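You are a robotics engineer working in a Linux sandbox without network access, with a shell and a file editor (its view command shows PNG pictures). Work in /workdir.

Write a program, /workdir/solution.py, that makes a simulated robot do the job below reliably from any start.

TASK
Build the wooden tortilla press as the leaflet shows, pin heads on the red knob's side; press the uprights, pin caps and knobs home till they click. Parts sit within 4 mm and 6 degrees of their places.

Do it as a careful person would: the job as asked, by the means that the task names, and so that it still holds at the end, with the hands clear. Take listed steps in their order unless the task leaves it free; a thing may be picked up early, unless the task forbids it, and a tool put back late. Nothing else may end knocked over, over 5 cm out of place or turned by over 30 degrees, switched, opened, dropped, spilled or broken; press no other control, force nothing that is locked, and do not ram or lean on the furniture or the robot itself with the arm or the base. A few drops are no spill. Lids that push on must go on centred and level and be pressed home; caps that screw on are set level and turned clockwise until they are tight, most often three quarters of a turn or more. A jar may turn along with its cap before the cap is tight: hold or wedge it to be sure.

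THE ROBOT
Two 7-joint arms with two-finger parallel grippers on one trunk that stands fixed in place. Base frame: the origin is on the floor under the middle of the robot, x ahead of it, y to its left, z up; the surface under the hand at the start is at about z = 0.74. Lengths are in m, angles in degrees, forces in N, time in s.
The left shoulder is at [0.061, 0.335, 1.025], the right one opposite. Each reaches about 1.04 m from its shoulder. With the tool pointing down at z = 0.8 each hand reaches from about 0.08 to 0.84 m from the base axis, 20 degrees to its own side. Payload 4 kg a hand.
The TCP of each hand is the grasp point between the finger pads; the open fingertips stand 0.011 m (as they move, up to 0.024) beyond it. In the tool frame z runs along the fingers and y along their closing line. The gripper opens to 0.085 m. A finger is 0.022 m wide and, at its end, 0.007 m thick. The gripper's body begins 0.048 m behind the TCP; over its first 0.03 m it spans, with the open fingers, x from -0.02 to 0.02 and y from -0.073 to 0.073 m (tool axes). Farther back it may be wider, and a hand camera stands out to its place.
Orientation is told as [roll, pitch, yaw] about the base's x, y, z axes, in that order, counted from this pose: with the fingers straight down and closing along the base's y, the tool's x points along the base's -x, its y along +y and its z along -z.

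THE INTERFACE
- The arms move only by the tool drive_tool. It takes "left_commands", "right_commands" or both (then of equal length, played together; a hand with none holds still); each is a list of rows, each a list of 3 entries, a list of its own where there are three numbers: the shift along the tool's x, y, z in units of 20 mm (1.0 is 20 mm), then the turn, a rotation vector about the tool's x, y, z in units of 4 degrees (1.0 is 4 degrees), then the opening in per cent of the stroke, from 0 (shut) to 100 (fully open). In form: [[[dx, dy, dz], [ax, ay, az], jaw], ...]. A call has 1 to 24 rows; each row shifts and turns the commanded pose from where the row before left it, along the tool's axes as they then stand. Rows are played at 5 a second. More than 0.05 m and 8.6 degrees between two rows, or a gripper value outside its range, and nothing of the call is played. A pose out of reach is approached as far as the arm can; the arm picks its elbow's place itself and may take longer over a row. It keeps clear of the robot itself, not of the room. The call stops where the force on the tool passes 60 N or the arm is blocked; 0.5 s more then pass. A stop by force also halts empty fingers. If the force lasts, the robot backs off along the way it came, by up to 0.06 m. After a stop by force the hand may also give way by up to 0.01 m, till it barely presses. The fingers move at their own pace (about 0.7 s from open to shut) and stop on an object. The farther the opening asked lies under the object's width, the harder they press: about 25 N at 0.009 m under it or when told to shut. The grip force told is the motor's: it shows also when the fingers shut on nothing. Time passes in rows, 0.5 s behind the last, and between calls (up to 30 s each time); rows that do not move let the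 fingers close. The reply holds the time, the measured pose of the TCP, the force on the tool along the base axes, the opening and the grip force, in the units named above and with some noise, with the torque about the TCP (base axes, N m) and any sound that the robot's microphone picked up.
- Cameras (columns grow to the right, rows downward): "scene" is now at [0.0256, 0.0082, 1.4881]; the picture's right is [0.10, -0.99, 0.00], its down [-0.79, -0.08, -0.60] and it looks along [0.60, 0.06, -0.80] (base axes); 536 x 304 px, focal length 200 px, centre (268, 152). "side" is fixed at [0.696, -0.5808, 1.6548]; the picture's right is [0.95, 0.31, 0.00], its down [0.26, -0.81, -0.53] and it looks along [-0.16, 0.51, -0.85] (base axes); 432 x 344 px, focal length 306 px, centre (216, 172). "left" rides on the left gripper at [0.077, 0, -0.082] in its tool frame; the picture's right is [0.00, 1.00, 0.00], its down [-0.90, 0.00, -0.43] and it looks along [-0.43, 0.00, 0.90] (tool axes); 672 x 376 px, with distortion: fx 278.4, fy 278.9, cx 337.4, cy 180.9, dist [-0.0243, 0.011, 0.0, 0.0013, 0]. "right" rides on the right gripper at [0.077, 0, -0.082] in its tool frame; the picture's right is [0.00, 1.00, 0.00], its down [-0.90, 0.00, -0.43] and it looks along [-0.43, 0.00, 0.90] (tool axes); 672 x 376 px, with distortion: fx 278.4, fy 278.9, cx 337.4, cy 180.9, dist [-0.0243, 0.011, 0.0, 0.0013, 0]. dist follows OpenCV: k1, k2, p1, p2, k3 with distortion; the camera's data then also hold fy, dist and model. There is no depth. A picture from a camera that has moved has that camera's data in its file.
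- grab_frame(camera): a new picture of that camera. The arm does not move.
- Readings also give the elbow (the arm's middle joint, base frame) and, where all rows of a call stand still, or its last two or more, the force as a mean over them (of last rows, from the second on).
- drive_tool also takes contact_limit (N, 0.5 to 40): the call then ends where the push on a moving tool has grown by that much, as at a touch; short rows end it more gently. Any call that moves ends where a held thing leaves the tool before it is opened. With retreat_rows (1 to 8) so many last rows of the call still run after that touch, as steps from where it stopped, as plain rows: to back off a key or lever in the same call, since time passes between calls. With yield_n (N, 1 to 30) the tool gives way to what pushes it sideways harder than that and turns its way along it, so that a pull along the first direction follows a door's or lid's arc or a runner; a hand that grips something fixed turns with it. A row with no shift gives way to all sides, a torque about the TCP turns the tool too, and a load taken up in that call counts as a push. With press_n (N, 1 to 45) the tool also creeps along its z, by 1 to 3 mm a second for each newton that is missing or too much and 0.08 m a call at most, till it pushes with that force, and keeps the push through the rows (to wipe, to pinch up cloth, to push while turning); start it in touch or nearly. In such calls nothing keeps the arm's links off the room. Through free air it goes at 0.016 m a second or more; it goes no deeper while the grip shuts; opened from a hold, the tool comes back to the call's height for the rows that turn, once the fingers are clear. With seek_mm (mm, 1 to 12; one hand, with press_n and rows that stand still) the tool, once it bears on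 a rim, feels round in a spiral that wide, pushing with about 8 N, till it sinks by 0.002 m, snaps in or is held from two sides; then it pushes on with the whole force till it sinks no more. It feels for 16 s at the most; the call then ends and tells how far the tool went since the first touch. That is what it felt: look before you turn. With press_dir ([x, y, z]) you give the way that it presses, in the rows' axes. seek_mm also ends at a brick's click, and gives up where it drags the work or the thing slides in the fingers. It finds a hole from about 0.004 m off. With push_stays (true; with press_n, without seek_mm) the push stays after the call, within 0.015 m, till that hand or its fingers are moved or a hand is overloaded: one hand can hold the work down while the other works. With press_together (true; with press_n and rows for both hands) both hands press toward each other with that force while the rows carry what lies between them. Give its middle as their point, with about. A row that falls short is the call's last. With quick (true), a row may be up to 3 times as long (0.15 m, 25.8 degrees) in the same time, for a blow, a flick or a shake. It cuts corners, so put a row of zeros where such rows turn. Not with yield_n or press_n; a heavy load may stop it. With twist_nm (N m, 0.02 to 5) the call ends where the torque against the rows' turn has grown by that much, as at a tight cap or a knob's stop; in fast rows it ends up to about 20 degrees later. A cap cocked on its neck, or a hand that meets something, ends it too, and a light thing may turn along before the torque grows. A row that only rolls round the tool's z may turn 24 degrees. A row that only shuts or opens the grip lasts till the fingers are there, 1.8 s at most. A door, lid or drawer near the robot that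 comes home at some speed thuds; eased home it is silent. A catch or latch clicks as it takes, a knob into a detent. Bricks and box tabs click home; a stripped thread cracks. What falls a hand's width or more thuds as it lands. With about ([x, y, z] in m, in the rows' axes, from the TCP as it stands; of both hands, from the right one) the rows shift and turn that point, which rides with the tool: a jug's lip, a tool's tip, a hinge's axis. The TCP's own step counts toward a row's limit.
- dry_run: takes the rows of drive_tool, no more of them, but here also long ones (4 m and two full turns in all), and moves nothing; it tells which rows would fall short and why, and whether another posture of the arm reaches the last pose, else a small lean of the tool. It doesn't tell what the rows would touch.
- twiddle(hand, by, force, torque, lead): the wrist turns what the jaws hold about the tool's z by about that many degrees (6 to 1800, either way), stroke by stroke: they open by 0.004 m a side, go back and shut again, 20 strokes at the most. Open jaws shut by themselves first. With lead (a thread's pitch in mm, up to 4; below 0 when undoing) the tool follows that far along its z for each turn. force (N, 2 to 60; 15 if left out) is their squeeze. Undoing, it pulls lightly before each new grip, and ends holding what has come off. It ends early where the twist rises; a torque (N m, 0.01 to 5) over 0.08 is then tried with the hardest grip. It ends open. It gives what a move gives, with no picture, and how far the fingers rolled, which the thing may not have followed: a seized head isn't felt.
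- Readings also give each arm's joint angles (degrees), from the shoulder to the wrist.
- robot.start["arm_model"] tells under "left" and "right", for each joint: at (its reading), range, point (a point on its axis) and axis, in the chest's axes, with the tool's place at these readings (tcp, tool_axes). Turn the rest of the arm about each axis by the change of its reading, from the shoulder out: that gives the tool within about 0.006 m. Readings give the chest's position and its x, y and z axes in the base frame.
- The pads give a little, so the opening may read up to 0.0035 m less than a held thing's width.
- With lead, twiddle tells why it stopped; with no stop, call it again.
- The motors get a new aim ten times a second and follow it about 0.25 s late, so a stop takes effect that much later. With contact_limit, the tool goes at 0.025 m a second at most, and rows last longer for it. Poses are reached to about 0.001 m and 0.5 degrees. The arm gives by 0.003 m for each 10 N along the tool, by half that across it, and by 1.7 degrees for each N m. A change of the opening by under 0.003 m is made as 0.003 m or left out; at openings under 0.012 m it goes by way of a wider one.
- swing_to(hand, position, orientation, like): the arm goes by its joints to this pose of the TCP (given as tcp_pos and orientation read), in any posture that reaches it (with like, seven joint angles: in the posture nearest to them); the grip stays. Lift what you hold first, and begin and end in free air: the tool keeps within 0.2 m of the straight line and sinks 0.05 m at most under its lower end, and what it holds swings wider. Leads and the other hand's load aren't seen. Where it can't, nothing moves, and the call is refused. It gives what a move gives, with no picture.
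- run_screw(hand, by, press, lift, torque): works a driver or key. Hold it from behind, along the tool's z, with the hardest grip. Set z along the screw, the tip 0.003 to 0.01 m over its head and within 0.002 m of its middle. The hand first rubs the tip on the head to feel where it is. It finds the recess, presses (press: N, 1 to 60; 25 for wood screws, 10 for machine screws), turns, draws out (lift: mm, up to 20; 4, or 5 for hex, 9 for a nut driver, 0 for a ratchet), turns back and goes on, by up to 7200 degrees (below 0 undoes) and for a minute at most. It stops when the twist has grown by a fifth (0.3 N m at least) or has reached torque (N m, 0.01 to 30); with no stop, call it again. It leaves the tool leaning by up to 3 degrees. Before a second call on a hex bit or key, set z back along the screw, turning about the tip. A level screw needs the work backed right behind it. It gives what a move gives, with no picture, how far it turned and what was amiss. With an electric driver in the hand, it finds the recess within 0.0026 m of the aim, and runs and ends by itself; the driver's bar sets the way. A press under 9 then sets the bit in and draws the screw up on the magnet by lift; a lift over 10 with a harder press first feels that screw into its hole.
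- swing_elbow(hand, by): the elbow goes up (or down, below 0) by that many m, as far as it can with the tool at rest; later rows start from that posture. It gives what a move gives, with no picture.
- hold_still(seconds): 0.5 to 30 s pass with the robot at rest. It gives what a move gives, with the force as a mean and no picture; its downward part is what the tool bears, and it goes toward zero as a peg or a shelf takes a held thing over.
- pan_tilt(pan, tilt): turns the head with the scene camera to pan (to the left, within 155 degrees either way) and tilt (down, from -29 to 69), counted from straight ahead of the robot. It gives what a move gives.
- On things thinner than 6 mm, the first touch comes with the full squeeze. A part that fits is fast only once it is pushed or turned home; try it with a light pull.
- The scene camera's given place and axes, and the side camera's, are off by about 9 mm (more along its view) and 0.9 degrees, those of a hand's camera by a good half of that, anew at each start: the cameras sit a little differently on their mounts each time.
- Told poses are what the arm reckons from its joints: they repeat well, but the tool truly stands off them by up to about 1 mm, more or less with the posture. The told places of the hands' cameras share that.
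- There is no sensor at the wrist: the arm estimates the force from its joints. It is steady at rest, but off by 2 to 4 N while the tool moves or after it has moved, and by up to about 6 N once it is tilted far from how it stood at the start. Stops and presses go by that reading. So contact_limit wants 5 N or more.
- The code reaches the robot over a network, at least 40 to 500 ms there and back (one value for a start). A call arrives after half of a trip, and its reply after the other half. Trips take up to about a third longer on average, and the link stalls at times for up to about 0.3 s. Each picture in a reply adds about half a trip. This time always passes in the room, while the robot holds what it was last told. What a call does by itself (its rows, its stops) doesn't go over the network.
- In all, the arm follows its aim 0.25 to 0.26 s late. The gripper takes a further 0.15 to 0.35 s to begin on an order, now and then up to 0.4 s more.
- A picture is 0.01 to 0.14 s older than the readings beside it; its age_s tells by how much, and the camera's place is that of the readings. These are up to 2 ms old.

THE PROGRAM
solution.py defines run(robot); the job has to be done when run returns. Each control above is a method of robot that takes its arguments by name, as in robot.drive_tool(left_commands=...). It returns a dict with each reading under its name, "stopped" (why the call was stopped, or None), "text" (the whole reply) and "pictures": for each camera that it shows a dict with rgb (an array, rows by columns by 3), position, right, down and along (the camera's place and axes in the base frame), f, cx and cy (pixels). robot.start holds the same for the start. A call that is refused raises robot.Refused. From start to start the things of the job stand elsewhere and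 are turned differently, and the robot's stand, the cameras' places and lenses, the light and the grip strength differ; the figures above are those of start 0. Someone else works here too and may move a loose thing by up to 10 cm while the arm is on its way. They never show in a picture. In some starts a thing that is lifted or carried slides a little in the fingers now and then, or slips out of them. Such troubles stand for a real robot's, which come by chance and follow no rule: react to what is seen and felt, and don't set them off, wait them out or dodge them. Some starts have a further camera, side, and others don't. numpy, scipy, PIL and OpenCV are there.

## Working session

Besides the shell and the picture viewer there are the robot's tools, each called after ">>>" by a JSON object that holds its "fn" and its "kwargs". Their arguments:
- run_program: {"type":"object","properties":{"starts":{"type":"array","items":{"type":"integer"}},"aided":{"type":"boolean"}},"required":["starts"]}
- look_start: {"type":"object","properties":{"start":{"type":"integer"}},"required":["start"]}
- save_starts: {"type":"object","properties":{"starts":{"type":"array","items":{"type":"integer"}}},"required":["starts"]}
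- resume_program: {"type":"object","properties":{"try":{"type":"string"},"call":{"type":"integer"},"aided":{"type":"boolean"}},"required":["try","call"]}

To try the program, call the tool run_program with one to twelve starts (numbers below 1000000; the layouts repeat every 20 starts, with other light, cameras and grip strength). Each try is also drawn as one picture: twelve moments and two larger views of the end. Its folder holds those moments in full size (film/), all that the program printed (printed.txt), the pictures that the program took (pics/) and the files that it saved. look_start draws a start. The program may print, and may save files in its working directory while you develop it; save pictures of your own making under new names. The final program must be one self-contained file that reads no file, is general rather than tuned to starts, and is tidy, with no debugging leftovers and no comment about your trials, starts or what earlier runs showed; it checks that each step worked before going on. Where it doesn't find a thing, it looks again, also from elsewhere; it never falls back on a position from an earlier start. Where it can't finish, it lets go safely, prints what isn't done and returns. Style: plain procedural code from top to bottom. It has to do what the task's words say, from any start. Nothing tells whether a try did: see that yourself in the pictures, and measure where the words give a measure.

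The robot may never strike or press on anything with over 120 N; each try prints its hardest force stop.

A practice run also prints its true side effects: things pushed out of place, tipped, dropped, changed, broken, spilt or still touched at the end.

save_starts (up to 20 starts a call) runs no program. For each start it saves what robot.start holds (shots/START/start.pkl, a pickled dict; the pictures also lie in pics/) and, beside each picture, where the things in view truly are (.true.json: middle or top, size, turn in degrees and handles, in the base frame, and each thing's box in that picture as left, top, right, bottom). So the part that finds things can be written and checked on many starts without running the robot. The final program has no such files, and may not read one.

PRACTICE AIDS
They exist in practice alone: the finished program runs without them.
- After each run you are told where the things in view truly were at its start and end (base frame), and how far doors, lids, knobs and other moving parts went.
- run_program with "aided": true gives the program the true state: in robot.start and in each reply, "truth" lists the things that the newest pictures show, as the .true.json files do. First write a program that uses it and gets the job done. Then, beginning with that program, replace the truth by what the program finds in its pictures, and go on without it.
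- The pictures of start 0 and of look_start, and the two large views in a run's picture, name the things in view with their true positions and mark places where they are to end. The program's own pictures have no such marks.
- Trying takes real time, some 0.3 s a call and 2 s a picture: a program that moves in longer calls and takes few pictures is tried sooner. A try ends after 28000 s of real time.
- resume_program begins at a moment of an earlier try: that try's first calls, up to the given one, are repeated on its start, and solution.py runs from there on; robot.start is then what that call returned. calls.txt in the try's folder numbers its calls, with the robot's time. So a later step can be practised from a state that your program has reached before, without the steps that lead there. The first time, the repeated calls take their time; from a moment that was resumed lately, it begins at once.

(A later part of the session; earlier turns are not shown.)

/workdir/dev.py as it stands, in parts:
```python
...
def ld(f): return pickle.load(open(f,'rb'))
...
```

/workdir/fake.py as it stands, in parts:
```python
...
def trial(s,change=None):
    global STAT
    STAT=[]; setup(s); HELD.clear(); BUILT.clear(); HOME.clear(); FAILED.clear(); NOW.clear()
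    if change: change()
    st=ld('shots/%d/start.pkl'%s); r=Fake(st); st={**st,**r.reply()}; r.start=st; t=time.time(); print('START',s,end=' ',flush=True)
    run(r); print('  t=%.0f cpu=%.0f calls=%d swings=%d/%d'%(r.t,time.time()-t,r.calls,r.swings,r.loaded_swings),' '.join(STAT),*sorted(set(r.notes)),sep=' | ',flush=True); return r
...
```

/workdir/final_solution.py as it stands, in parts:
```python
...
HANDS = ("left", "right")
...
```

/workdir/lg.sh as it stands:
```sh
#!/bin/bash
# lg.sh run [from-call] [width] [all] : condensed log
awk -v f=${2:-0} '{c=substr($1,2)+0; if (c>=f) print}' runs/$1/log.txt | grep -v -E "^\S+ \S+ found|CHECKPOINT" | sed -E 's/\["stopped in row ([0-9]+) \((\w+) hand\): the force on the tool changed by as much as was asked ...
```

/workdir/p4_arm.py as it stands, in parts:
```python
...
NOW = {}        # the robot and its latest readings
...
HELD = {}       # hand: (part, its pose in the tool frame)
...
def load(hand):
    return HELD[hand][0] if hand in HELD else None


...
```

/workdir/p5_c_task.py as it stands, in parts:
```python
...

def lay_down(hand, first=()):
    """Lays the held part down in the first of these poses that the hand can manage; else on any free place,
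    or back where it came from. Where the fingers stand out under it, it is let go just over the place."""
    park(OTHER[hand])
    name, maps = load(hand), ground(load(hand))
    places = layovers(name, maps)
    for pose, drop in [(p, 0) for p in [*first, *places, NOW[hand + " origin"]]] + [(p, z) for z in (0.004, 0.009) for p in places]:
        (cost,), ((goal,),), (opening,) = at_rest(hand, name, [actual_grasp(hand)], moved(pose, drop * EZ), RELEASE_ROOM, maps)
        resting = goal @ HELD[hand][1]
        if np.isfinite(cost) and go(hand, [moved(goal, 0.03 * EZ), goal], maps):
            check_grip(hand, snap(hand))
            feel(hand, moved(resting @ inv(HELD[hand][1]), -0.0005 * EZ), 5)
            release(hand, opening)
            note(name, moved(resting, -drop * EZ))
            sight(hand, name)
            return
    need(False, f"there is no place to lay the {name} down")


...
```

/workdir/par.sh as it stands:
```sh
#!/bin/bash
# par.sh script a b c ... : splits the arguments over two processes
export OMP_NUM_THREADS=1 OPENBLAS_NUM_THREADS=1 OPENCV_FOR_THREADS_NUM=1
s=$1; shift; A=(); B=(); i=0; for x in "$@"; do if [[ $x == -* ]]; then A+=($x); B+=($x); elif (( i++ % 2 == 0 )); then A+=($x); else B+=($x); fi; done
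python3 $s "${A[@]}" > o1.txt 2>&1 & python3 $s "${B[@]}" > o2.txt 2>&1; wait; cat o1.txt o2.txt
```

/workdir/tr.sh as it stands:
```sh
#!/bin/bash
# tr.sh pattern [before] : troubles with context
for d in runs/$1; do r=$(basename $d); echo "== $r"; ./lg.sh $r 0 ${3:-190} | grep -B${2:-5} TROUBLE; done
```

>>> {"fn": "run_program", "kwargs": {"starts": [47,50,52,53,54,56,57,58], "aided": true}}

```text
start 47: the program ran to its end; ended at 973 s after 707 calls; force stops 0; side effects: none; picture: runs/032_start47/film.png
truly, at the start (base frame, m): tortilla press base middle [0.482, 0.013, 0.756], turned -94.0 degrees; long pin middle [0.47, -0.288, 0.802], turned -90.0 degrees; short pin middle [0.47, -0.345, 0.79], turned -90.0 degrees; press plate middle [0.45, 0.342, 0.769], turned -90.0 degrees; press lever middle [0.449, 0.202, 0.765], turned -90.0 degrees; hinge cheek middle [0.613, -0.133, 0.749], turned -172.0 degrees; hinge cheek middle [0.629, -0.207, 0.749], turned -154.0 degrees; lever post middle [0.545, -0.288, 0.798], turned -90.0 degrees; lever post middle [0.6, -0.347, 0.749], turned -83.0 degrees; pin cap middle [0.47, -0.232, 0.776], turned -90.0 degrees; pin cap middle [0.47, -0.175, 0.776], turned -90.0 degrees; small red knob middle [0.405, -0.205, 0.782], turned -90.0 degrees; large green knob middle [0.405, -0.31, 0.786], turned -90.0 degrees; socket block middle [0.475, -0.26, 0.754], turned -90.0 degrees; parts board middle [0.45, 0.307, 0.743], turned -90.0 degrees; leaflet middle [0.823, 0.015, 0.873], turned -89.0 degrees
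truly, at the end (base frame, m): tortilla press base middle [0.484, 0.014, 0.756], turned -94.0 degrees; long pin middle [0.593, 0.005, 0.791], turned 176.0 degrees; short pin middle [0.374, 0.021, 0.831], turned -1.0 degrees; press plate middle [0.504, 0.012, 0.795], turned -94.0 degrees; press lever middle [0.493, 0.013, 0.838], turned -95.0 degrees; hinge cheek middle [0.591, -0.028, 0.782], turned -94.0 degrees; hinge cheek middle [0.596, 0.04, 0.782], turned -94.0 degrees; lever post middle [0.376, 0.044, 0.802], turned 85.0 degrees; lever post middle [0.372, 0.0, 0.802], turned -94.0 degrees; pin cap middle [0.377, 0.062, 0.832], turned -5.0 degrees; pin cap middle [0.597, 0.058, 0.791], turned 176.0 degrees; small red knob middle [0.423, -0.04, 0.808], turned -94.0 degrees; large green knob middle [0.602, 0.004, 0.863], turned -80.0 degrees; mill spindle middle [0.595, 0.598, 0.838], turned -90.0 degrees; parts board middle [0.45, 0.307, 0.743], turned -90.0 degrees
The press is built.

start 50: the program ran to its end; ended at 1034 s after 532 calls; force stops 0; side effects: none; picture: runs/032_start50/film.png
truly, at the start (base frame, m): tortilla press base middle [0.535, 0.02, 0.756], turned -90.0 degrees; long pin middle [0.52, -0.288, 0.802], turned -90.0 degrees; short pin middle [0.52, -0.345, 0.79], turned -90.0 degrees; press plate middle [0.442, 0.362, 0.769], turned 55.0 degrees; press lever middle [0.496, 0.164, 0.762], turned -80.0 degrees; hinge cheek middle [0.646, -0.104, 0.749], turned 160.0 degrees; hinge cheek middle [0.694, -0.232, 0.749], turned -128.0 degrees; lever post middle [0.661, -0.317, 0.749], turned 93.0 degrees; lever post middle [0.595, -0.345, 0.798], turned -90.0 degrees; pin cap middle [0.52, -0.232, 0.776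], turned -90.0 degrees; pin cap middle [0.52, -0.175, 0.776], turned -90.0 degrees; small red knob middle [0.455, -0.205, 0.782], turned -90.0 degrees; large green knob middle [0.455, -0.31, 0.786], turned -90.0 degrees; socket block middle [0.525, -0.26, 0.754], turned -90.0 degrees; parts board middle [0.523, 0.334, 0.743], turned -91.0 degrees
truly, at the end (base frame, m): tortilla press base middle [0.535, 0.02, 0.756], turned -90.0 degrees; long pin middle [0.52, -0.288, 0.802], turned -90.0 degrees; short pin middle [0.52, -0.345, 0.79], turned -90.0 degrees; press plate middle [0.442, 0.362, 0.769], turned 55.0 degrees; press lever middle [0.496, 0.164, 0.762], turned -80.0 degrees; hinge cheek middle [0.645, -0.014, 0.782], turned -90.0 degrees; hinge cheek middle [0.185, 0.002, 0.055], turned 127.0 degrees; lever post middle [0.661, -0.317, 0.749], turned 93.0 degrees; lever post middle [0.595, -0.345, 0.798], turned -90.0 degrees; pin cap middle [0.52, -0.232, 0.776], turned -90.0 degrees; pin cap middle [0.52, -0.175, 0.776], turned -90.0 degrees; small red knob middle [0.455, -0.205, 0.782], turned -90.0 degrees; large green knob middle [0.455, -0.31, 0.786], turned -90.0 degrees; mill spindle middle [0.645, 0.598, 0.838], turned -90.0 degrees
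Trouble: the cheek 1 has slipped out of the fingers
Trouble: no cheek is found
Trouble: no cheek is found
Trouble: no cheek is found
Trouble: no cheek is found
Not done: cheek, plate, long pin, cap, red knob, post, post, lever, short pin, cap, green knob

start 52: the program ran to its end; ended at 1586 s after 871 calls; force stops 0; side effects: none; picture: runs/032_start52/film.png
truly, at the start (base frame, m): tortilla press base middle [0.579, 0.098, 0.756], turned -92.0 degrees; long pin middle [0.52, -0.238, 0.802], turned -90.0 degrees; short pin middle [0.52, -0.295, 0.79], turned -90.0 degrees; press plate middle [0.523, 0.414, 0.769], turned -84.0 degrees; press lever middle [0.535, 0.274, 0.765], turned -84.0 degrees; hinge cheek middle [0.595, -0.125, 0.778], turned -90.0 degrees; hinge cheek middle [0.67, -0.257, 0.749], turned -43.0 degrees; lever post middle [0.588, -0.056, 0.749], turned -19.0 degrees; lever post middle [0.595, -0.295, 0.798], turned -90.0 degrees; pin cap middle [0.52, -0.182, 0.776], turned -90.0 degrees; pin cap middle [0.52, -0.125, 0.776], turned -90.0 degrees; small red knob middle [0.455, -0.155, 0.782], turned -90.0 degrees; large green knob middle [0.455, -0.26, 0.786], turned -90.0 degrees; socket block middle [0.525, -0.21, 0.754], turned -90.0 degrees; parts board middle [0.527, 0.379, 0.743], turned -84.0 degrees
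truly, at the end (base frame, m): tortilla press base middle [0.53, 0.099, 0.756], turned -92.0 degrees; long pin middle [0.64, 0.094, 0.792], turned 178.0 degrees; short pin middle [0.42, 0.1, 0.831], turned -2.0 degrees; press plate middle [0.551, 0.098, 0.795], turned -92.0 degrees; press lever middle [0.539, 0.099, 0.838], turned -92.0 degrees; hinge cheek middle [0.641, 0.129, 0.782], turned -92.0 degrees; hinge cheek middle [0.639, 0.061, 0.782], turned -92.0 degrees; lever post middle [0.419, 0.08, 0.802], turned -92.0 degrees; lever post middle [0.421, 0.124, 0.802], turned 89.0 degrees; pin cap middle [0.421, 0.142, 0.831], turned -2.0 degrees; pin cap middle [0.642, 0.148, 0.791], turned 178.0 degrees; small red knob middle [0.471, 0.043, 0.807], turned -121.0 degrees; large green knob middle [0.649, 0.096, 0.863], turned -60.0 degrees; parts board middle [0.527, 0.379, 0.743], turned -84.0 degrees
Trouble: the fingers missed the cap 2
The press is built.

start 53: the program ran to its end; ended at 1059 s after 779 calls; force stops 0; side effects: none; picture: runs/032_start53/film.png
truly, at the start (base frame, m): tortilla press base middle [0.48, -0.012, 0.756], turned -88.0 degrees; long pin middle [0.47, -0.338, 0.802], turned -90.0 degrees; short pin middle [0.47, -0.395, 0.79], turned -90.0 degrees; press plate middle [0.48, 0.308, 0.769], turned -81.0 degrees; press lever middle [0.455, 0.144, 0.765], turned -76.0 degrees; hinge cheek middle [0.608, -0.351, 0.749], turned 131.0 degrees; hinge cheek middle [0.628, -0.236, 0.749], turned 117.0 degrees; lever post middle [0.574, -0.166, 0.749], turned 150.0 degrees; lever post middle [0.641, -0.405, 0.749], turned -3.0 degrees; pin cap middle [0.47, -0.282, 0.776], turned -90.0 degrees; pin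 cap middle [0.47, -0.225, 0.776], turned -90.0 degrees; small red knob middle [0.405, -0.255, 0.782], turned -90.0 degrees; large green knob middle [0.405, -0.36, 0.786], turned -90.0 degrees; socket block middle [0.475, -0.31, 0.754], turned -90.0 degrees; parts board middle [0.472, 0.272, 0.743], turned -77.0 degrees; leaflet middle [0.797, 0.079, 0.873], turned -88.0 degrees
truly, at the end (base frame, m): tortilla press base middle [0.48, -0.011, 0.756], turned -88.0 degrees; long pin middle [0.591, -0.01, 0.792], turned -178.0 degrees; short pin middle [0.371, -0.016, 0.832], turned 2.0 degrees; press plate middle [0.501, -0.011, 0.795], turned -88.0 degrees; press lever middle [0.49, -0.012, 0.838], turned -88.0 degrees; hinge cheek middle [0.589, 0.026, 0.782], turned -88.0 degrees; hinge cheek middle [0.591, -0.042, 0.782], turned -88.0 degrees; lever post middle [0.37, 0.008, 0.802], turned 92.0 degrees; lever post middle [0.371, -0.036, 0.802], turned 92.0 degrees; pin cap middle [0.37, 0.025, 0.832], turned 2.0 degrees; pin cap middle [0.589, 0.044, 0.791], turned -178.0 degrees; small red knob middle [0.425, -0.071, 0.807], turned -88.0 degrees; large green knob middle [0.599, -0.009, 0.863], turned -103.0 degrees; mill spindle middle [0.595, 0.548, 0.838], turned -90.0 degrees; socket block middle [0.475, -0.31, 0.754], turned -90.0 degrees; spindle block middle [0.595, 0.57, 0.758], turned -90.0 degrees
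The press is built.

start 54: the program ran to its end; ended at 1101 s after 719 calls; force stops 0; side effects: none; picture: runs/032_start54/film.png
truly, at the start (base frame, m): tortilla press base middle [0.457, -0.085, 0.756], turned -106.0 degrees; long pin middle [0.47, -0.388, 0.802], turned -90.0 degrees; short pin middle [0.47, -0.445, 0.79], turned -90.0 degrees; press plate middle [0.488, 0.231, 0.769], turned -92.0 degrees; press lever middle [0.482, 0.091, 0.765], turned -92.0 degrees; hinge cheek middle [0.61, -0.361, 0.749], turned -55.0 degrees; hinge cheek middle [0.607, -0.422, 0.749], turned -129.0 degrees; lever post middle [0.618, -0.278, 0.749], turned -53.0 degrees; lever post middle [0.545, -0.445, 0.798], turned -90.0 degrees; pin cap middle [0.47, -0.332, 0.776], turned -90.0 degrees; pin cap middle [0.47, -0.275, 0.776], turned -90.0 degrees; small red knob middle [0.405, -0.305, 0.782], turned -90.0 degrees; large green knob middle [0.405, -0.41, 0.786], turned -90.0 degrees; socket block middle [0.475, -0.36, 0.754], turned -90.0 degrees; parts board middle [0.487, 0.196, 0.743], turned -92.0 degrees
truly, at the end (base frame, m): tortilla press base middle [0.458, -0.083, 0.756], turned -106.0 degrees; long pin middle [0.564, -0.114, 0.791], turned -16.0 degrees; short pin middle [0.352, -0.055, 0.832], turned -16.0 degrees; press plate middle [0.478, -0.089, 0.795], turned -106.0 degrees; press lever middle [0.467, -0.086, 0.838], turned -106.0 degrees; hinge cheek middle [0.554, -0.146, 0.782], turned -106.0 degrees; hinge cheek middle [0.573, -0.081, 0.782], turned -106.0 degrees; lever post middle [0.346, -0.074, 0.802], turned -106.0 degrees; lever post middle [0.358, -0.032, 0.802], turned -106.0 degrees; pin cap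 middle [0.363, -0.015, 0.831], turned -16.0 degrees; pin cap middle [0.578, -0.063, 0.791], turned 164.0 degrees; small red knob middle [0.387, -0.123, 0.807], turned -76.0 degrees; large green knob middle [0.572, -0.116, 0.863], turned -90.0 degrees; mill spindle middle [0.595, 0.498, 0.838], turned -90.0 degrees; socket block middle [0.475, -0.36, 0.754], turned -90.0 degrees; spindle block middle [0.595, 0.52, 0.758], turned -90.0 degrees
The press is built.

start 56: the program ran to its end; ended at 1184 s after 856 calls; force stops 0; side effects: none; picture: runs/032_start56/film.png
truly, at the start (base frame, m): tortilla press base middle [0.624, 0.0, 0.756], turned -100.0 degrees; long pin middle [0.562, -0.348, 0.802], turned -94.0 degrees; short pin middle [0.558, -0.404, 0.79], turned -94.0 degrees; press plate middle [0.583, 0.324, 0.769], turned -2.0 degrees; press lever middle [0.59, 0.179, 0.765], turned -83.0 degrees; hinge cheek middle [0.729, -0.179, 0.749], turned -121.0 degrees; hinge cheek middle [0.705, -0.391, 0.749], turned -148.0 degrees; lever post middle [0.669, -0.163, 0.749], turned -170.0 degrees; lever post middle [0.633, -0.41, 0.798], turned -94.0 degrees; pin cap middle [0.566, -0.292, 0.776], turned -94.0 degrees; pin cap middle [0.571, -0.235, 0.776], turned -94.0 degrees; small red knob middle [0.504, -0.26, 0.782], turned -94.0 degrees; large green knob middle [0.496, -0.365, 0.786], turned -94.0 degrees; socket block middle [0.569, -0.32, 0.754], turned -94.0 degrees; parts board middle [0.579, 0.284, 0.743], turned -83.0 degrees
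truly, at the end (base frame, m): tortilla press base middle [0.558, 0.004, 0.756], turned -100.0 degrees; long pin middle [0.666, -0.017, 0.791], turned 170.0 degrees; short pin middle [0.449, 0.021, 0.831], turned 170.0 degrees; press plate middle [0.578, 0.001, 0.795], turned -100.0 degrees; press lever middle [0.567, 0.002, 0.838], turned -100.0 degrees; hinge cheek middle [0.66, -0.048, 0.782], turned -100.0 degrees; hinge cheek middle [0.672, 0.019, 0.782], turned -100.0 degrees; lever post middle [0.445, 0.001, 0.802], turned -99.0 degrees; lever post middle [0.453, 0.044, 0.802], turned -100.0 degrees; pin cap middle [0.456, 0.062, 0.831], turned -10.0 degrees; pin cap middle [0.675, 0.036, 0.792], turned 170.0 degrees; small red knob middle [0.491, -0.043, 0.807], turned -91.0 degrees; large green knob middle [0.674, -0.016, 0.863], turned -88.0 degrees
Trouble: the fingers met something beside the base
Trouble: the left arm can't get to the place of the post 2
The press is built.

start 57: the program ran to its end; ended at 1243 s after 856 calls; force stops 0; side effects: none; picture: runs/032_start57/film.png
truly, at the start (base frame, m): tortilla press base middle [0.678, 0.159, 0.756], turned 89.0 degrees; long pin middle [0.622, -0.193, 0.802], turned -93.0 degrees; short pin middle [0.619, -0.25, 0.79], turned -93.0 degrees; press plate middle [0.565, 0.462, 0.769], turned -99.0 degrees; press lever middle [0.619, 0.313, 0.765], turned -91.0 degrees; hinge cheek middle [0.711, 0.0, 0.749], turned -70.0 degrees; hinge cheek middle [0.757, 0.011, 0.749], turned -161.0 degrees; lever post middle [0.761, -0.091, 0.749], turned 90.0 degrees; lever post middle [0.694, -0.253, 0.798], turned -93.0 degrees; pin cap middle [0.625, -0.137, 0.776], turned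 -93.0 degrees; pin cap middle [0.628, -0.08, 0.776], turned -93.0 degrees; small red knob middle [0.561, -0.106, 0.782], turned -93.0 degrees; large green knob middle [0.556, -0.211, 0.786], turned -93.0 degrees; socket block middle [0.628, -0.165, 0.754], turned -93.0 degrees; parts board middle [0.621, 0.418, 0.743], turned -91.0 degrees
truly, at the end (base frame, m): tortilla press base middle [0.59, 0.158, 0.756], turned 89.0 degrees; long pin middle [0.479, 0.163, 0.792], turned -1.0 degrees; short pin middle [0.7, 0.157, 0.831], turned -1.0 degrees; press plate middle [0.569, 0.158, 0.795], turned 88.0 degrees; press lever middle [0.581, 0.158, 0.838], turned 89.0 degrees; hinge cheek middle [0.48, 0.194, 0.782], turned -91.0 degrees; hinge cheek middle [0.479, 0.126, 0.782], turned -91.0 degrees; lever post middle [0.699, 0.134, 0.802], turned -90.0 degrees; lever post middle [0.7, 0.178, 0.802], turned -91.0 degrees; pin cap middle [0.699, 0.115, 0.831], turned 179.0 degrees; pin cap middle [0.478, 0.109, 0.792], turned 176.0 degrees; small red knob middle [0.649, 0.213, 0.807], turned -63.0 degrees; large green knob middle [0.472, 0.16, 0.863], turned -94.0 degrees
Trouble: the cheek 1 isn't where it was
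Trouble: the plate has slipped out of the fingers
The press is built.

start 58: the program ran to its end; ended at 1059 s after 721 calls; force stops 0; side effects: none; picture: runs/032_start58/film.png
truly, at the start (base frame, m): tortilla press base middle [0.507, 0.051, 0.756], turned -80.0 degrees; long pin middle [0.471, -0.283, 0.802], turned -94.0 degrees; short pin middle [0.467, -0.34, 0.79], turned -94.0 degrees; press plate middle [0.431, 0.37, 0.769], turned -21.0 degrees; press lever middle [0.474, 0.215, 0.765], turned -90.0 degrees; hinge cheek middle [0.603, -0.266, 0.749], turned -79.0 degrees; hinge cheek middle [0.57, -0.123, 0.749], turned 153.0 degrees; lever post middle [0.61, -0.19, 0.749], turned 72.0 degrees; lever post middle [0.542, -0.346, 0.798], turned -94.0 degrees; pin cap middle [0.475, -0.227, 0.776], turned -94.0 degrees; pin cap middle [0.479, -0.171, 0.776], turned -94.0 degrees; small red knob middle [0.412, -0.196, 0.782], turned -94.0 degrees; large green knob middle [0.405, -0.301, 0.786], turned -94.0 degrees; socket block middle [0.478, -0.256, 0.754], turned -94.0 degrees; parts board middle [0.475, 0.32, 0.743], turned -90.0 degrees
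truly, at the end (base frame, m): tortilla press base middle [0.508, 0.052, 0.756], turned -80.0 degrees; long pin middle [0.617, 0.07, 0.792], turned -170.0 degrees; short pin middle [0.4, 0.032, 0.832], turned 10.0 degrees; press plate middle [0.528, 0.056, 0.795], turned -81.0 degrees; press lever middle [0.517, 0.054, 0.838], turned -80.0 degrees; hinge cheek middle [0.61, 0.105, 0.782], turned 100.0 degrees; hinge cheek middle [0.622, 0.038, 0.782], turned 100.0 degrees; lever post middle [0.395, 0.054, 0.802], turned 100.0 degrees; lever post middle [0.403, 0.011, 0.802], turned 101.0 degrees; pin cap middle [0.393, 0.073, 0.832], turned 10.0 degrees; pin cap middle [0.607, 0.122, 0.792], turned -170.0 degrees; small red knob middle [0.461, -0.014, 0.807], turned -85.0 degrees; large green knob middle [0.625, 0.073, 0.863], turned -69.0 degrees; mill spindle middle [0.595, 0.598, 0.838], turned -90.0 degrees; crank washer middle [0.595, 0.648, 0.778], turned -90.0 degrees; parts board middle [0.475, 0.32, 0.743], turned -90.0 degrees
The press is built.
```

```bash
cd /workdir; ./lg.sh 032_start50 140 220 1 | head -24; awk 'NR>=165 && NR<=185' runs/032_start50/calls.txt | tr '\n' ';'; ls runs/032_start50/film
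```

```text
[141 278s/48] confirm base 0.9885 [0.4 0. ]
[141 278s/48] confirm block 0.9341 [0.4 0.1]
[141 278s/48] confirm board 0.9018 [0.3 0. ]
[141 278s/48] confirm plate 0.7851 [0.8 0.7]
[141 278s/48] confirm lever 0.9053 [0.5 0.4]
[141 278s/48] confirm post 1 0.8952 [0.4 0.3]
[141 278s/48] confirm cheek 2 0.8769 [0.4 0.4]
[141 278s/48] confirm post 2 0.8066 [0.3 0.9]
[141 278s/49] confirm short pin 0.7505 [0.4 0.9]
[141 278s/49] confirm long pin 0.7889 [0.2 0.5]
[141 278s/49] confirm cap 1 0.858 [0.7 0.4]
[141 278s/49] confirm cap 2 0.8075 [0.6 1.4]
[141 278s/49] confirm red knob 0.8684 [0.2 0.8]
[141 278s/49] confirm green knob 0.794 [0.4 0.8]
[160 311s/52] make out cheek 1 [0.7856 0.5349 0.752 ] [0.23 0.22 0.22 0.22 0.21 0.2 ]
[163 332s/53] swing_to {'hand': 'left'} []
[169 347s/53] swing_to {'hand': 'left'} []
[175 363s/54] swing_to {'hand': 'left'} []
[183 374s/56] make out cheek 1 [0.65 0.545 0.752] [0.28 0.27 0.26 0.25 0.24 0.24]
[193 402s/57] swing_to {'hand': 'right'} []
[205 417s/59] make out cheek 1 [0.384 -0.23 1.0087] [0. 0. 0. 0. 0. 0.]
[205 417s/59] STEP 0 cheek
[205 417s/61] take cheek 2 right cost 4.1671 lean 75 15 open 0.041 True
[210 429s/61] confirm cheek 2 0.7202 [0.9 0.4]
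165 335.9 s drive_tool;166 337.1 s drive_tool;167 337.6 s grab_frame;168 341.4 s drive_tool;169 347.1 s swing_to;170 347.6 s dry_run;171 350.9 s drive_tool;172 352.1 s drive_tool;173 352.5 s grab_frame;174 356.1 s drive_tool;175 363.1 s swing_to;176 363.6 s dry_run;177 367.4 s drive_tool;178 368.5 s drive_tool;179 368.9 s grab_frame;180 369.8 s dry_run;181 373.0 s drive_tool;182 374.1 s drive_tool;183 374.5 s grab_frame;184 377.2 s dry_run;185 382.3 s drive_tool;00_0s.png
01_37s.png
02_74s.png
03_109s.png
04_184s.png
05_261s.png
06_332s.png
07_457s.png
08_628s.png
09_817s.png
10_906s.png
11_1034s.png
```

```bash
cd /workdir; ./lg.sh 032_start50 69 260 1 | head -28; cat > q.py <<'E'
exec(open('dev.py').read())
for f in sorted(glob.glob('runs/032_start50/v0[12]*.pkl')):
    d=ld(f)
    if 69<d['call']<135: print(f[-16:],d['call'],list(d['held']),d['r'][d['hand']+'_tcp_pos'],d['r'][d['hand']+'_orientation'])
E
python3 q.py; awk 'NR>=100 && NR<=118' runs/032_start50/calls.txt | tr '\n' ';'
```

```text
[75 168s/43] confirm cheek 1 0.7487 [0.6 0.2]
[75 168s/43] sight 14 cheek 1 err [0.4 -1.1 -0. ] tilt 90/90 
[83 183s/43] shut 0.036 30.3 [-0.3 -0.9 1.5]
[86 186s/43] grip cheek 1 0.6483 [-0.4 0.1 0.1] [-0. 0.3 0.2]
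[86 186s/43] sight 15 cheek 1 err [0.5 -0.2 0. ] tilt 89/90
[90 192s/43] grip cheek 1 0.6483 [-0.1 0.1 0.2] [0.1 0.2 -0. ]
[95 200s/43] confirm cheek 1 0.7235 [1.2 0.1]
[95 200s/43] sight 17 cheek 1 err [0.9 -0.2 0. ] tilt 89/90 
[95 200s/45] take cheek 1 right cost 0.7308 lean 60 30 open 0.05 False
[100 208s/45] confirm cheek 1 0.7415 [0.1 0.2]
[100 208s/45] sight 18 cheek 1 err [0.9 -0.3 0. ] tilt 89/90 
[106 220s/45] shut 0.036 30.6 [0. -1. 1.9]
[109 223s/45] grip cheek 1 0.6701 [0. 0.1 0.1] [0. 0.5 -0. ]
[109 223s/45] sight 19 cheek 1 err [0. -0.8 0.5] tilt 89/90
[109 223s/45] bring cheek 1 0.3615 0.044 59
[111 233s/46] swing_to {'hand': 'right'} ['heard: thud', 'stopped (right hand): the held thing left the tool; the commanded pose is now the measured one']
[111 233s/46] TROUBLE the cheek 1 has slipped out of the fingers
[141 278s/48] confirm base 0.9885 [0.4 0. ]
[141 278s/48] confirm block 0.9341 [0.4 0.1]
[141 278s/48] confirm board 0.9018 [0.3 0. ]
[141 278s/48] confirm plate 0.7851 [0.8 0.7]
[141 278s/48] confirm lever 0.9053 [0.5 0.4]
[141 278s/48] confirm post 1 0.8952 [0.4 0.3]
[141 278s/48] confirm cheek 2 0.8769 [0.4 0.4]
[141 278s/48] confirm post 2 0.8066 [0.3 0.9]
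[141 278s/49] confirm short pin 0.7505 [0.4 0.9]
[141 278s/49] confirm long pin 0.7889 [0.2 0.5]
[141 278s/49] confirm cap 1 0.858 [0.7 0.4]
0/v014_right.pkl 75 [] [0.6987, -0.2302, 0.8155] [0.3, 0.0, -127.9]
0/v015_right.pkl 86 ['right'] [0.697, -0.2298, 0.8149] [0.0, 0.3, -127.5]
0/v016_right.pkl 90 ['right'] [0.5816, -0.1978, 0.8228] [0.1, -0.2, -30.1]
0/v017_right.pkl 95 [] [0.5799, -0.1978, 0.843] [-0.3, -0.4, -29.6]
0/v018_right.pkl 100 [] [0.5729, -0.194, 0.8452] [0.3, -29.9, -30.3]
0/v019_right.pkl 109 ['right'] [0.572, -0.1944, 0.8459] [-0.2, -30.1, -29.8]
50/v020_left.pkl 118 [] [0.5175, 0.4012, 1.05] [0.7, 25.9, 179.9]
50/v021_left.pkl 122 [] [0.6068, 0.1411, 1.0481] [0.3, 25.9, 179.8]
50/v022_left.pkl 126 [] [0.4183, 0.2217, 1.0504] [0.5, 25.6, 179.8]
0/v023_right.pkl 133 [] [0.4249, -0.0839, 1.0471] [-0.9, 25.1, 179.3]
100 208.9 s grab_frame;101 210.8 s drive_tool;102 212.3 s drive_tool;103 213.9 s drive_tool;104 216.2 s drive_tool;105 217.8 s drive_tool;106 219.9 s drive_tool;107 221.4 s drive_tool;108 222.6 s drive_tool;109 223.0 s grab_frame;110 226.4 s drive_tool;111 232.8 s swing_to;112 233.4 s dry_run;113 236.8 s drive_tool;114 238.3 s drive_tool;115 238.8 s dry_run;116 242.0 s drive_tool;117 243.2 s drive_tool;118 243.7 s grab_frame;
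```

```bash
cd /workdir; cat drops.py | head -30; grep -h -A1 "left the tool" runs/*/log.txt | grep TROUBLE | sed -E 's/.*TROUBLE //; s/ [12] / /' | sort | uniq -c; grep -c "left the tool" runs/*/log.txt | grep -v ':0'; ls -d runs/0{17,18,19,2,3}* | wc -l
```

```text
exec(open('dev.py').read())
import re
def events(run):
    d='runs/'+run; at={}
    for l in open(d+'/log.txt'):
        m=re.search(r' AT (.*) \[(.*)\]',l)
        if m: at[m[1].replace(' ','')]=(m[1],np.array(m[2].split(),float))
    E={}
    for f in sorted(glob.glob(d+'/v*_[sc].pkl')):
        _,h,k,n,t=f.split('/')[-1][:-4].split('_'); E.setdefault((int(k),n),{'s':[],'c':[]})[t].append(f)
    out=[]
    for (k,n),e in sorted(E.items()):
        T={}
        for f in e['s']+e['c']:
            for t in ld(f)['r']['truth']:
                if t['name'] in NAMES: T[t['name'],tuple(np.round(t['centre'],2))]=t
        e.update(k=k,tag=n,truth=list(T.values()),name=at.get(n,(None,))[0],at=at.get(n,(None,None))[1]); out.append(e)
    return out
def start_of(run):
    d=ld(glob.glob('runs/%s/ck*.pkl'%run)[0])
    for k in "PARTS HELD BUILT TABLE MOUNT GREEN ARM".split(): globals()[k].clear(); globals()[k].update(d[k])
RUNS=['022_start%d'%s for s in range(11,17)]
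if __name__=='__main__' and sys.argv[0]=='drops.py':
    ims=[]
    for run in RUNS:
        start_of(run)
        for e in events(run):
            if not e['c']: continue
            v=view_of(e['c'][0],True); big=e['k']==7; h=170 if big else 85 if 'pin' in e['tag'] or 'post' in e['tag'] else 42.5
            im=overlay(v,{},[],sc=85/h,around=e['at'],half=(int(h),int(h)))
      1 in sabotage the short pin has slipped out of the fingers
      2 the cap has slipped out of the fingers
      4 the cheek has slipped out of the fingers
      1 the left arm can't get to the place of the long pin
      1 the left arm can't get to the place of the post 2
      1 the lever has slipped out of the fingers
      1 the plate has slipped out of the fingers
      3 the post has slipped out of the fingers
      1 the right arm can't get to the place of the cheek 1
      1 the right arm can't get to the place of the post 2
      1 the short pin has slipped out of the fingers
runs/018_start6/log.txt:1
runs/020_start6/log.txt:1
runs/021_start10/log.txt:1
runs/021_start9/log.txt:1
runs/022_start15/log.txt:1
runs/023_start10/log.txt:1
runs/023_start7/log.txt:1
runs/023_start9/log.txt:3
runs/025_start33/log.txt:2
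runs/025_start35/log.txt:1
runs/026_start38/log.txt:1
runs/032_start50/log.txt:1
runs/032_start56/log.txt:1
runs/032_start57/log.txt:1
54
```

```bash
cd /workdir; cat > t59.py <<'E'
exec(open('dev.py').read())
import re,os
tot=0;takes=0;lsw=0
for f in sorted(glob.glob('runs/*/log.txt')):
    run=f[5:-8]
    if int(run[:3])<17 or run[:3] in('022','024'): continue
    L=open(f).read().split('\n'); shut=None; held=False
    for i,l in enumerate(L):
        w=l.split()
        if len(w)<3 or not w[0].startswith('['): continue
        if w[2]=='shut': shut=(int(w[0][1:]),float(w[1].split('s')[0]),w[4]); takes+=1; held=True; hand=None; phase='lift'
        if w[2]=='take': part=' '.join(w[3:5]); th=[x for x in w if x in HANDS][0]; lean=w[w.index('lean')+1:w.index('lean')+3]
        if w[2]=='bring': phase='bring'
        if w[2] in('sits','take','TROUBLE'): held=False
        if w[2]=='swing_to' and held and th in l: lsw+=1
        if 'left the tool' in l:
            call=int(w[0][1:]); t=float(w[1].split('s')[0])
            print(run,call,part,lean,phase,w[2],'after %.0fs %d calls'%(t-shut[1],call-shut[0]),'grip',shut[2],re.findall(r'heard: [a-z, ]*|row \d+',l))
print(takes,lsw)
E
python3 t59.py; ./tr.sh '032_start5[67]' 6 200
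```

```text
018_start6 272 long pin ['105', '19'] bring drive_tool after 4s 5 calls grip 39.9 ['row 4']
020_start6 565 lever left ['0', '1'] lift drive_tool after 1s 1 calls grip 39.9 ['row 3']
021_start10 283 cheek 2 ['90', '0'] lift drive_tool after 8s 5 calls grip 32.8 ['row 22']
021_start9 376 cheek 2 ['90', '0'] lift drive_tool after 6s 5 calls grip 37.8 ['row 11']
023_start10 169 cheek 2 ['75', '15'] lift drive_tool after 5s 5 calls grip 32.2 ['row 7']
023_start7 175 cheek 1 ['52', '38'] bring drive_tool after 6s 5 calls grip 24.8 ['row 8']
023_start9 528 post 2 ['90', '0'] lift drive_tool after 1s 1 calls grip 37.3 ['row 3']
023_start9 621 post 2 ['30', '60'] bring drive_tool after 5s 4 calls grip 37.3 ['row 4']
023_start9 765 short pin ['45', '45'] lift drive_tool after 2s 2 calls grip 38.3 ['row 1']
025_start33 393 cap 1 ['38', '38'] bring drive_tool after 5s 5 calls grip 29.8 ['heard: thud', 'row 6']
025_start33 638 post 2 ['30', '60'] lift drive_tool after 2s 1 calls grip 30.3 ['row 3']
025_start35 563 post 2 ['90', '0'] lift drive_tool after 5s 5 calls grip 25.5 ['row 9']
026_start38 407 cap 1 ['52', '52'] lift drive_tool after 2s 1 calls grip 26.5 ['row 3']
032_start50 111 cheek 1 ['60', '30'] bring swing_to after 13s 5 calls grip 30.6 ['heard: thud']
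032_start56 583 post 2 ['45', '45'] bring drive_tool after 5s 4 calls grip 34.5 ['heard: thud', 'row 6']
032_start57 268 plate left ['0', '0'] lift drive_tool after 1s 1 calls grip 37.9 ['row 3']
523 29
== 032_start56
[0 0s/1] start
[69 109s/40] STEP 0 cheek
[69 109s/40] take base left cost 0.1742 lean 0 0 open 0.035 False
[78 141s/40] {'contact_limit': 7} [touch 8]
[78 141s/40] TROUBLE the fingers met something beside the base
--
[536 753s/76] STEP 7 post
[536 753s/78] take post 2 right cost 2.7656 lean 110 20 open 0.05 True
[561 788s/79] take post 2 left cost 0.9343 lean 45 45 open 0.05 False
[582 825s/80] grip post 2 0.5913 [-0.5 0.1 -0.5] [0.1 0.1 0. ]
[582 825s/81] bring post 2 0.2638 0.044 45
[583 828s/81] {} ['heard: thud', 'stopped in row 6 (left hand): the held thing left the tool; the commanded pose is now the measured one']
[583 828s/81] TROUBLE the left arm can't get to the place of the post 2
== 032_start57
[69 120s/44] STEP 0 cheek
[69 120s/45] take base left cost 0.1245 lean 0 0 open 0.059 False
[83 164s/45] pulled [-0.0895 0. 0. ] [-0.089 -0.0006 -0. ] [4.3 -0.2 2.3]
[88 170s/48] take cheek 1 left cost 2.6194 lean 110 20 open 0.05 True
[114 206s/49] take cheek 1 left cost 0.7452 lean 45 45 open 0.05 False
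[121 222s/49] confirm cheek 1 0.0 [0.2 0.1]
[121 222s/49] TROUBLE the cheek 1 isn't where it was
--
[251 394s/66] {'press_n': 36} ['heard: snap']
[251 394s/66] pressed home [-0.6 -0.2 -2.8] [-0.8 0.1] [-4. 3.5 35.1]
[256 400s/66] sits cheek 1 [0.2 0. 0.1] [-0.8 0.1] cheek 1 err [-0.5 0.9 0.4] tilt 0/0
[256 400s/66] STEP 2 plate
[256 400s/66] take plate left cost 0.391 lean 0 0 open 0.038 False
[268 418s/66] {} ['stopped in row 3 (left hand): the held thing left the tool; the commanded pose is now the measured one']
[270 419s/66] TROUBLE the plate has slipped out of the fingers
```

```bash
cd /workdir; cat > t60.py <<'E'
import sys; src=open('fake.py').read().split("if __name__")[0].replace("%4==0","%4==7"); exec(src)
_sw=swing; _drive=drive
def swing(hand,work,maps,cloud,to_beat):
    n=NOW['robot'].swings; r=_sw(hand,work,maps,cloud,to_beat)
    if r and hand in HELD: print('   LOADED',load(hand),'%.1f'%to_beat,[f.name for f in traceback.extract_stack() if f.name in('bring','lay_down','park')],end='')
    return r
def dbg(*a):
    if a[0]=='TROUBLE': print(*a)
for S in [int(a) for a in sys.argv[1:] if a[0]!='-']: trial(S)
E
time ./par.sh t60.py $(seq 0 19) | grep -v "^  t=" | sed 's/The press is built.//' | cut -c1-200
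```

```text
START 0    LOADED post 2 inf ['bring']
START 2    LOADED cap 1 inf ['bring']
START 4    LOADED post 1 inf ['bring']   LOADED short pin inf ['bring']
START 6 
START 8    LOADED long pin inf ['bring']   LOADED cap 2 4.5 ['bring']
START 10    LOADED cheek 1 inf ['bring']
START 12    LOADED cheek 2 inf ['bring']
START 14    LOADED cheek 2 inf ['bring']   LOADED plate inf ['bring']   LOADED post 2 inf ['bring']
START 16    LOADED cheek 2 inf ['bring']   LOADED post 1 inf ['bring']
START 18 
START 1    LOADED cap 1 inf ['bring']
START 3 
START 5    LOADED cheek 2 0.9 ['bring']
START 7 
START 9    LOADED post 2 inf ['bring']
START 11    LOADED post 1 inf ['bring']
START 13 
START 15 
START 17 
START 19 
real	4m13.592s
user	7m57.849s
sys	0m2.762s
```

```bash
cd /workdir && ls && wc -l p1_geom.py p2_fit.py p3_find.py p4_arm.py p5_a_plan.py p5_b_see.py p5_c_task.py && cat final.py && cat build.sh
```

```text
across
bak
bak_p4.py
build.sh
cal4.pkl
cal7.pkl
ck.pkl
col.py
colours.npy
dbg.py
dev.py
dims.py
drops.py
e.py
ed.py
extra11.pkl
extra12.pkl
extra13.pkl
extra14.pkl
extra15.pkl
extra16.pkl
fake.py
fake_out.txt
final.py
final_solution.py
found0.pkl
found1.pkl
found10.pkl
found11.pkl
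found12.pkl
found13.pkl
found14.pkl
found15.pkl
found16.pkl
found17.pkl
found18.pkl
found19.pkl
found2.pkl
found3.pkl
found4.pkl
found5.pkl
found6.pkl
found7.pkl
found8.pkl
found9.pkl
grips0.pkl
grips1.pkl
label.py
labels.pkl
lg.sh
lib0.py
main.py
main2.py
main3.py
main_data.py
main_drop.py
main_lever.py
main_sw.py
mcap.py
mkck.py
mres.py
o1.txt
o2.txt
old
p1_geom.py
p2_fit.py
p3_find.py
p4_arm.py
p5_a_plan.py
p5_b_see.py
p5_c_task.py
par.sh
pics
q.py
runs
shots
show.py
solution.py
st9.pkl
start0
stuck11.pkl
stuck12.pkl
stuck14.pkl
surveys.pkl
t1.py
t10.py
t11.py
t12.py
t13.py
t14.py
t15.py
t16.py
t17.py
t18.py
t19.py
t2.py
t20.py
t21.py
t22.py
t23.py
t24.py
t25.py
t26.py
t27.py
t28.py
t29.py
t3.py
t30.py
t31.py
t32.py
t33.py
t34.py
t35.py
t36.py
t37.py
t38.py
t39.py
t4.py
t40.py
t41.py
t42.py
t43.py
t44.py
t45.py
t46.py
t47.py
t48.py
t49.py
t5.py
t50.py
t50.txt
t51.py
t52.py
t53.py
t54.py
t55.py
t56.py
t57.py
t58.py
t59.py
t6.py
t60.py
t7.py
t8.py
t9.py
tab.py
tab.txt
tr.sh
   247 p1_geom.py
   159 p2_fit.py
   334 p3_find.py
   526 p4_arm.py
   271 p5_a_plan.py
   223 p5_b_see.py
   690 p5_c_task.py
  2450 total
import re,ast,glob
src=''.join(open(f).read() for f in ['p1_geom.py','p2_fit.py','p3_find.py','p4_arm.py']+sorted(glob.glob('p5_*.py')))
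out=[l for l in src.split('\n') if not l.strip().startswith(('dbg(','checkpoint('))]
src='\n'.join(out); ast.parse(src); assert 'dbg' not in src and 'truth' not in src
open('final_solution.py','w').write(src); print(len(out),'lines; longest',max(map(len,out)))
#!/bin/bash
# dev build: parts + dbg + given main [+ checkpoint file]
cat p1_geom.py p2_fit.py p3_find.py p4_arm.py p5_*.py dbg.py ${1:-main.py} > solution.py
if [ -n "$2" ]; then echo "_CK='$(base64 -w0 $2)'" >> solution.py; fi
python3 -c "import ast;ast.parse(open('solution.py').read())" && wc -l solution.py
```

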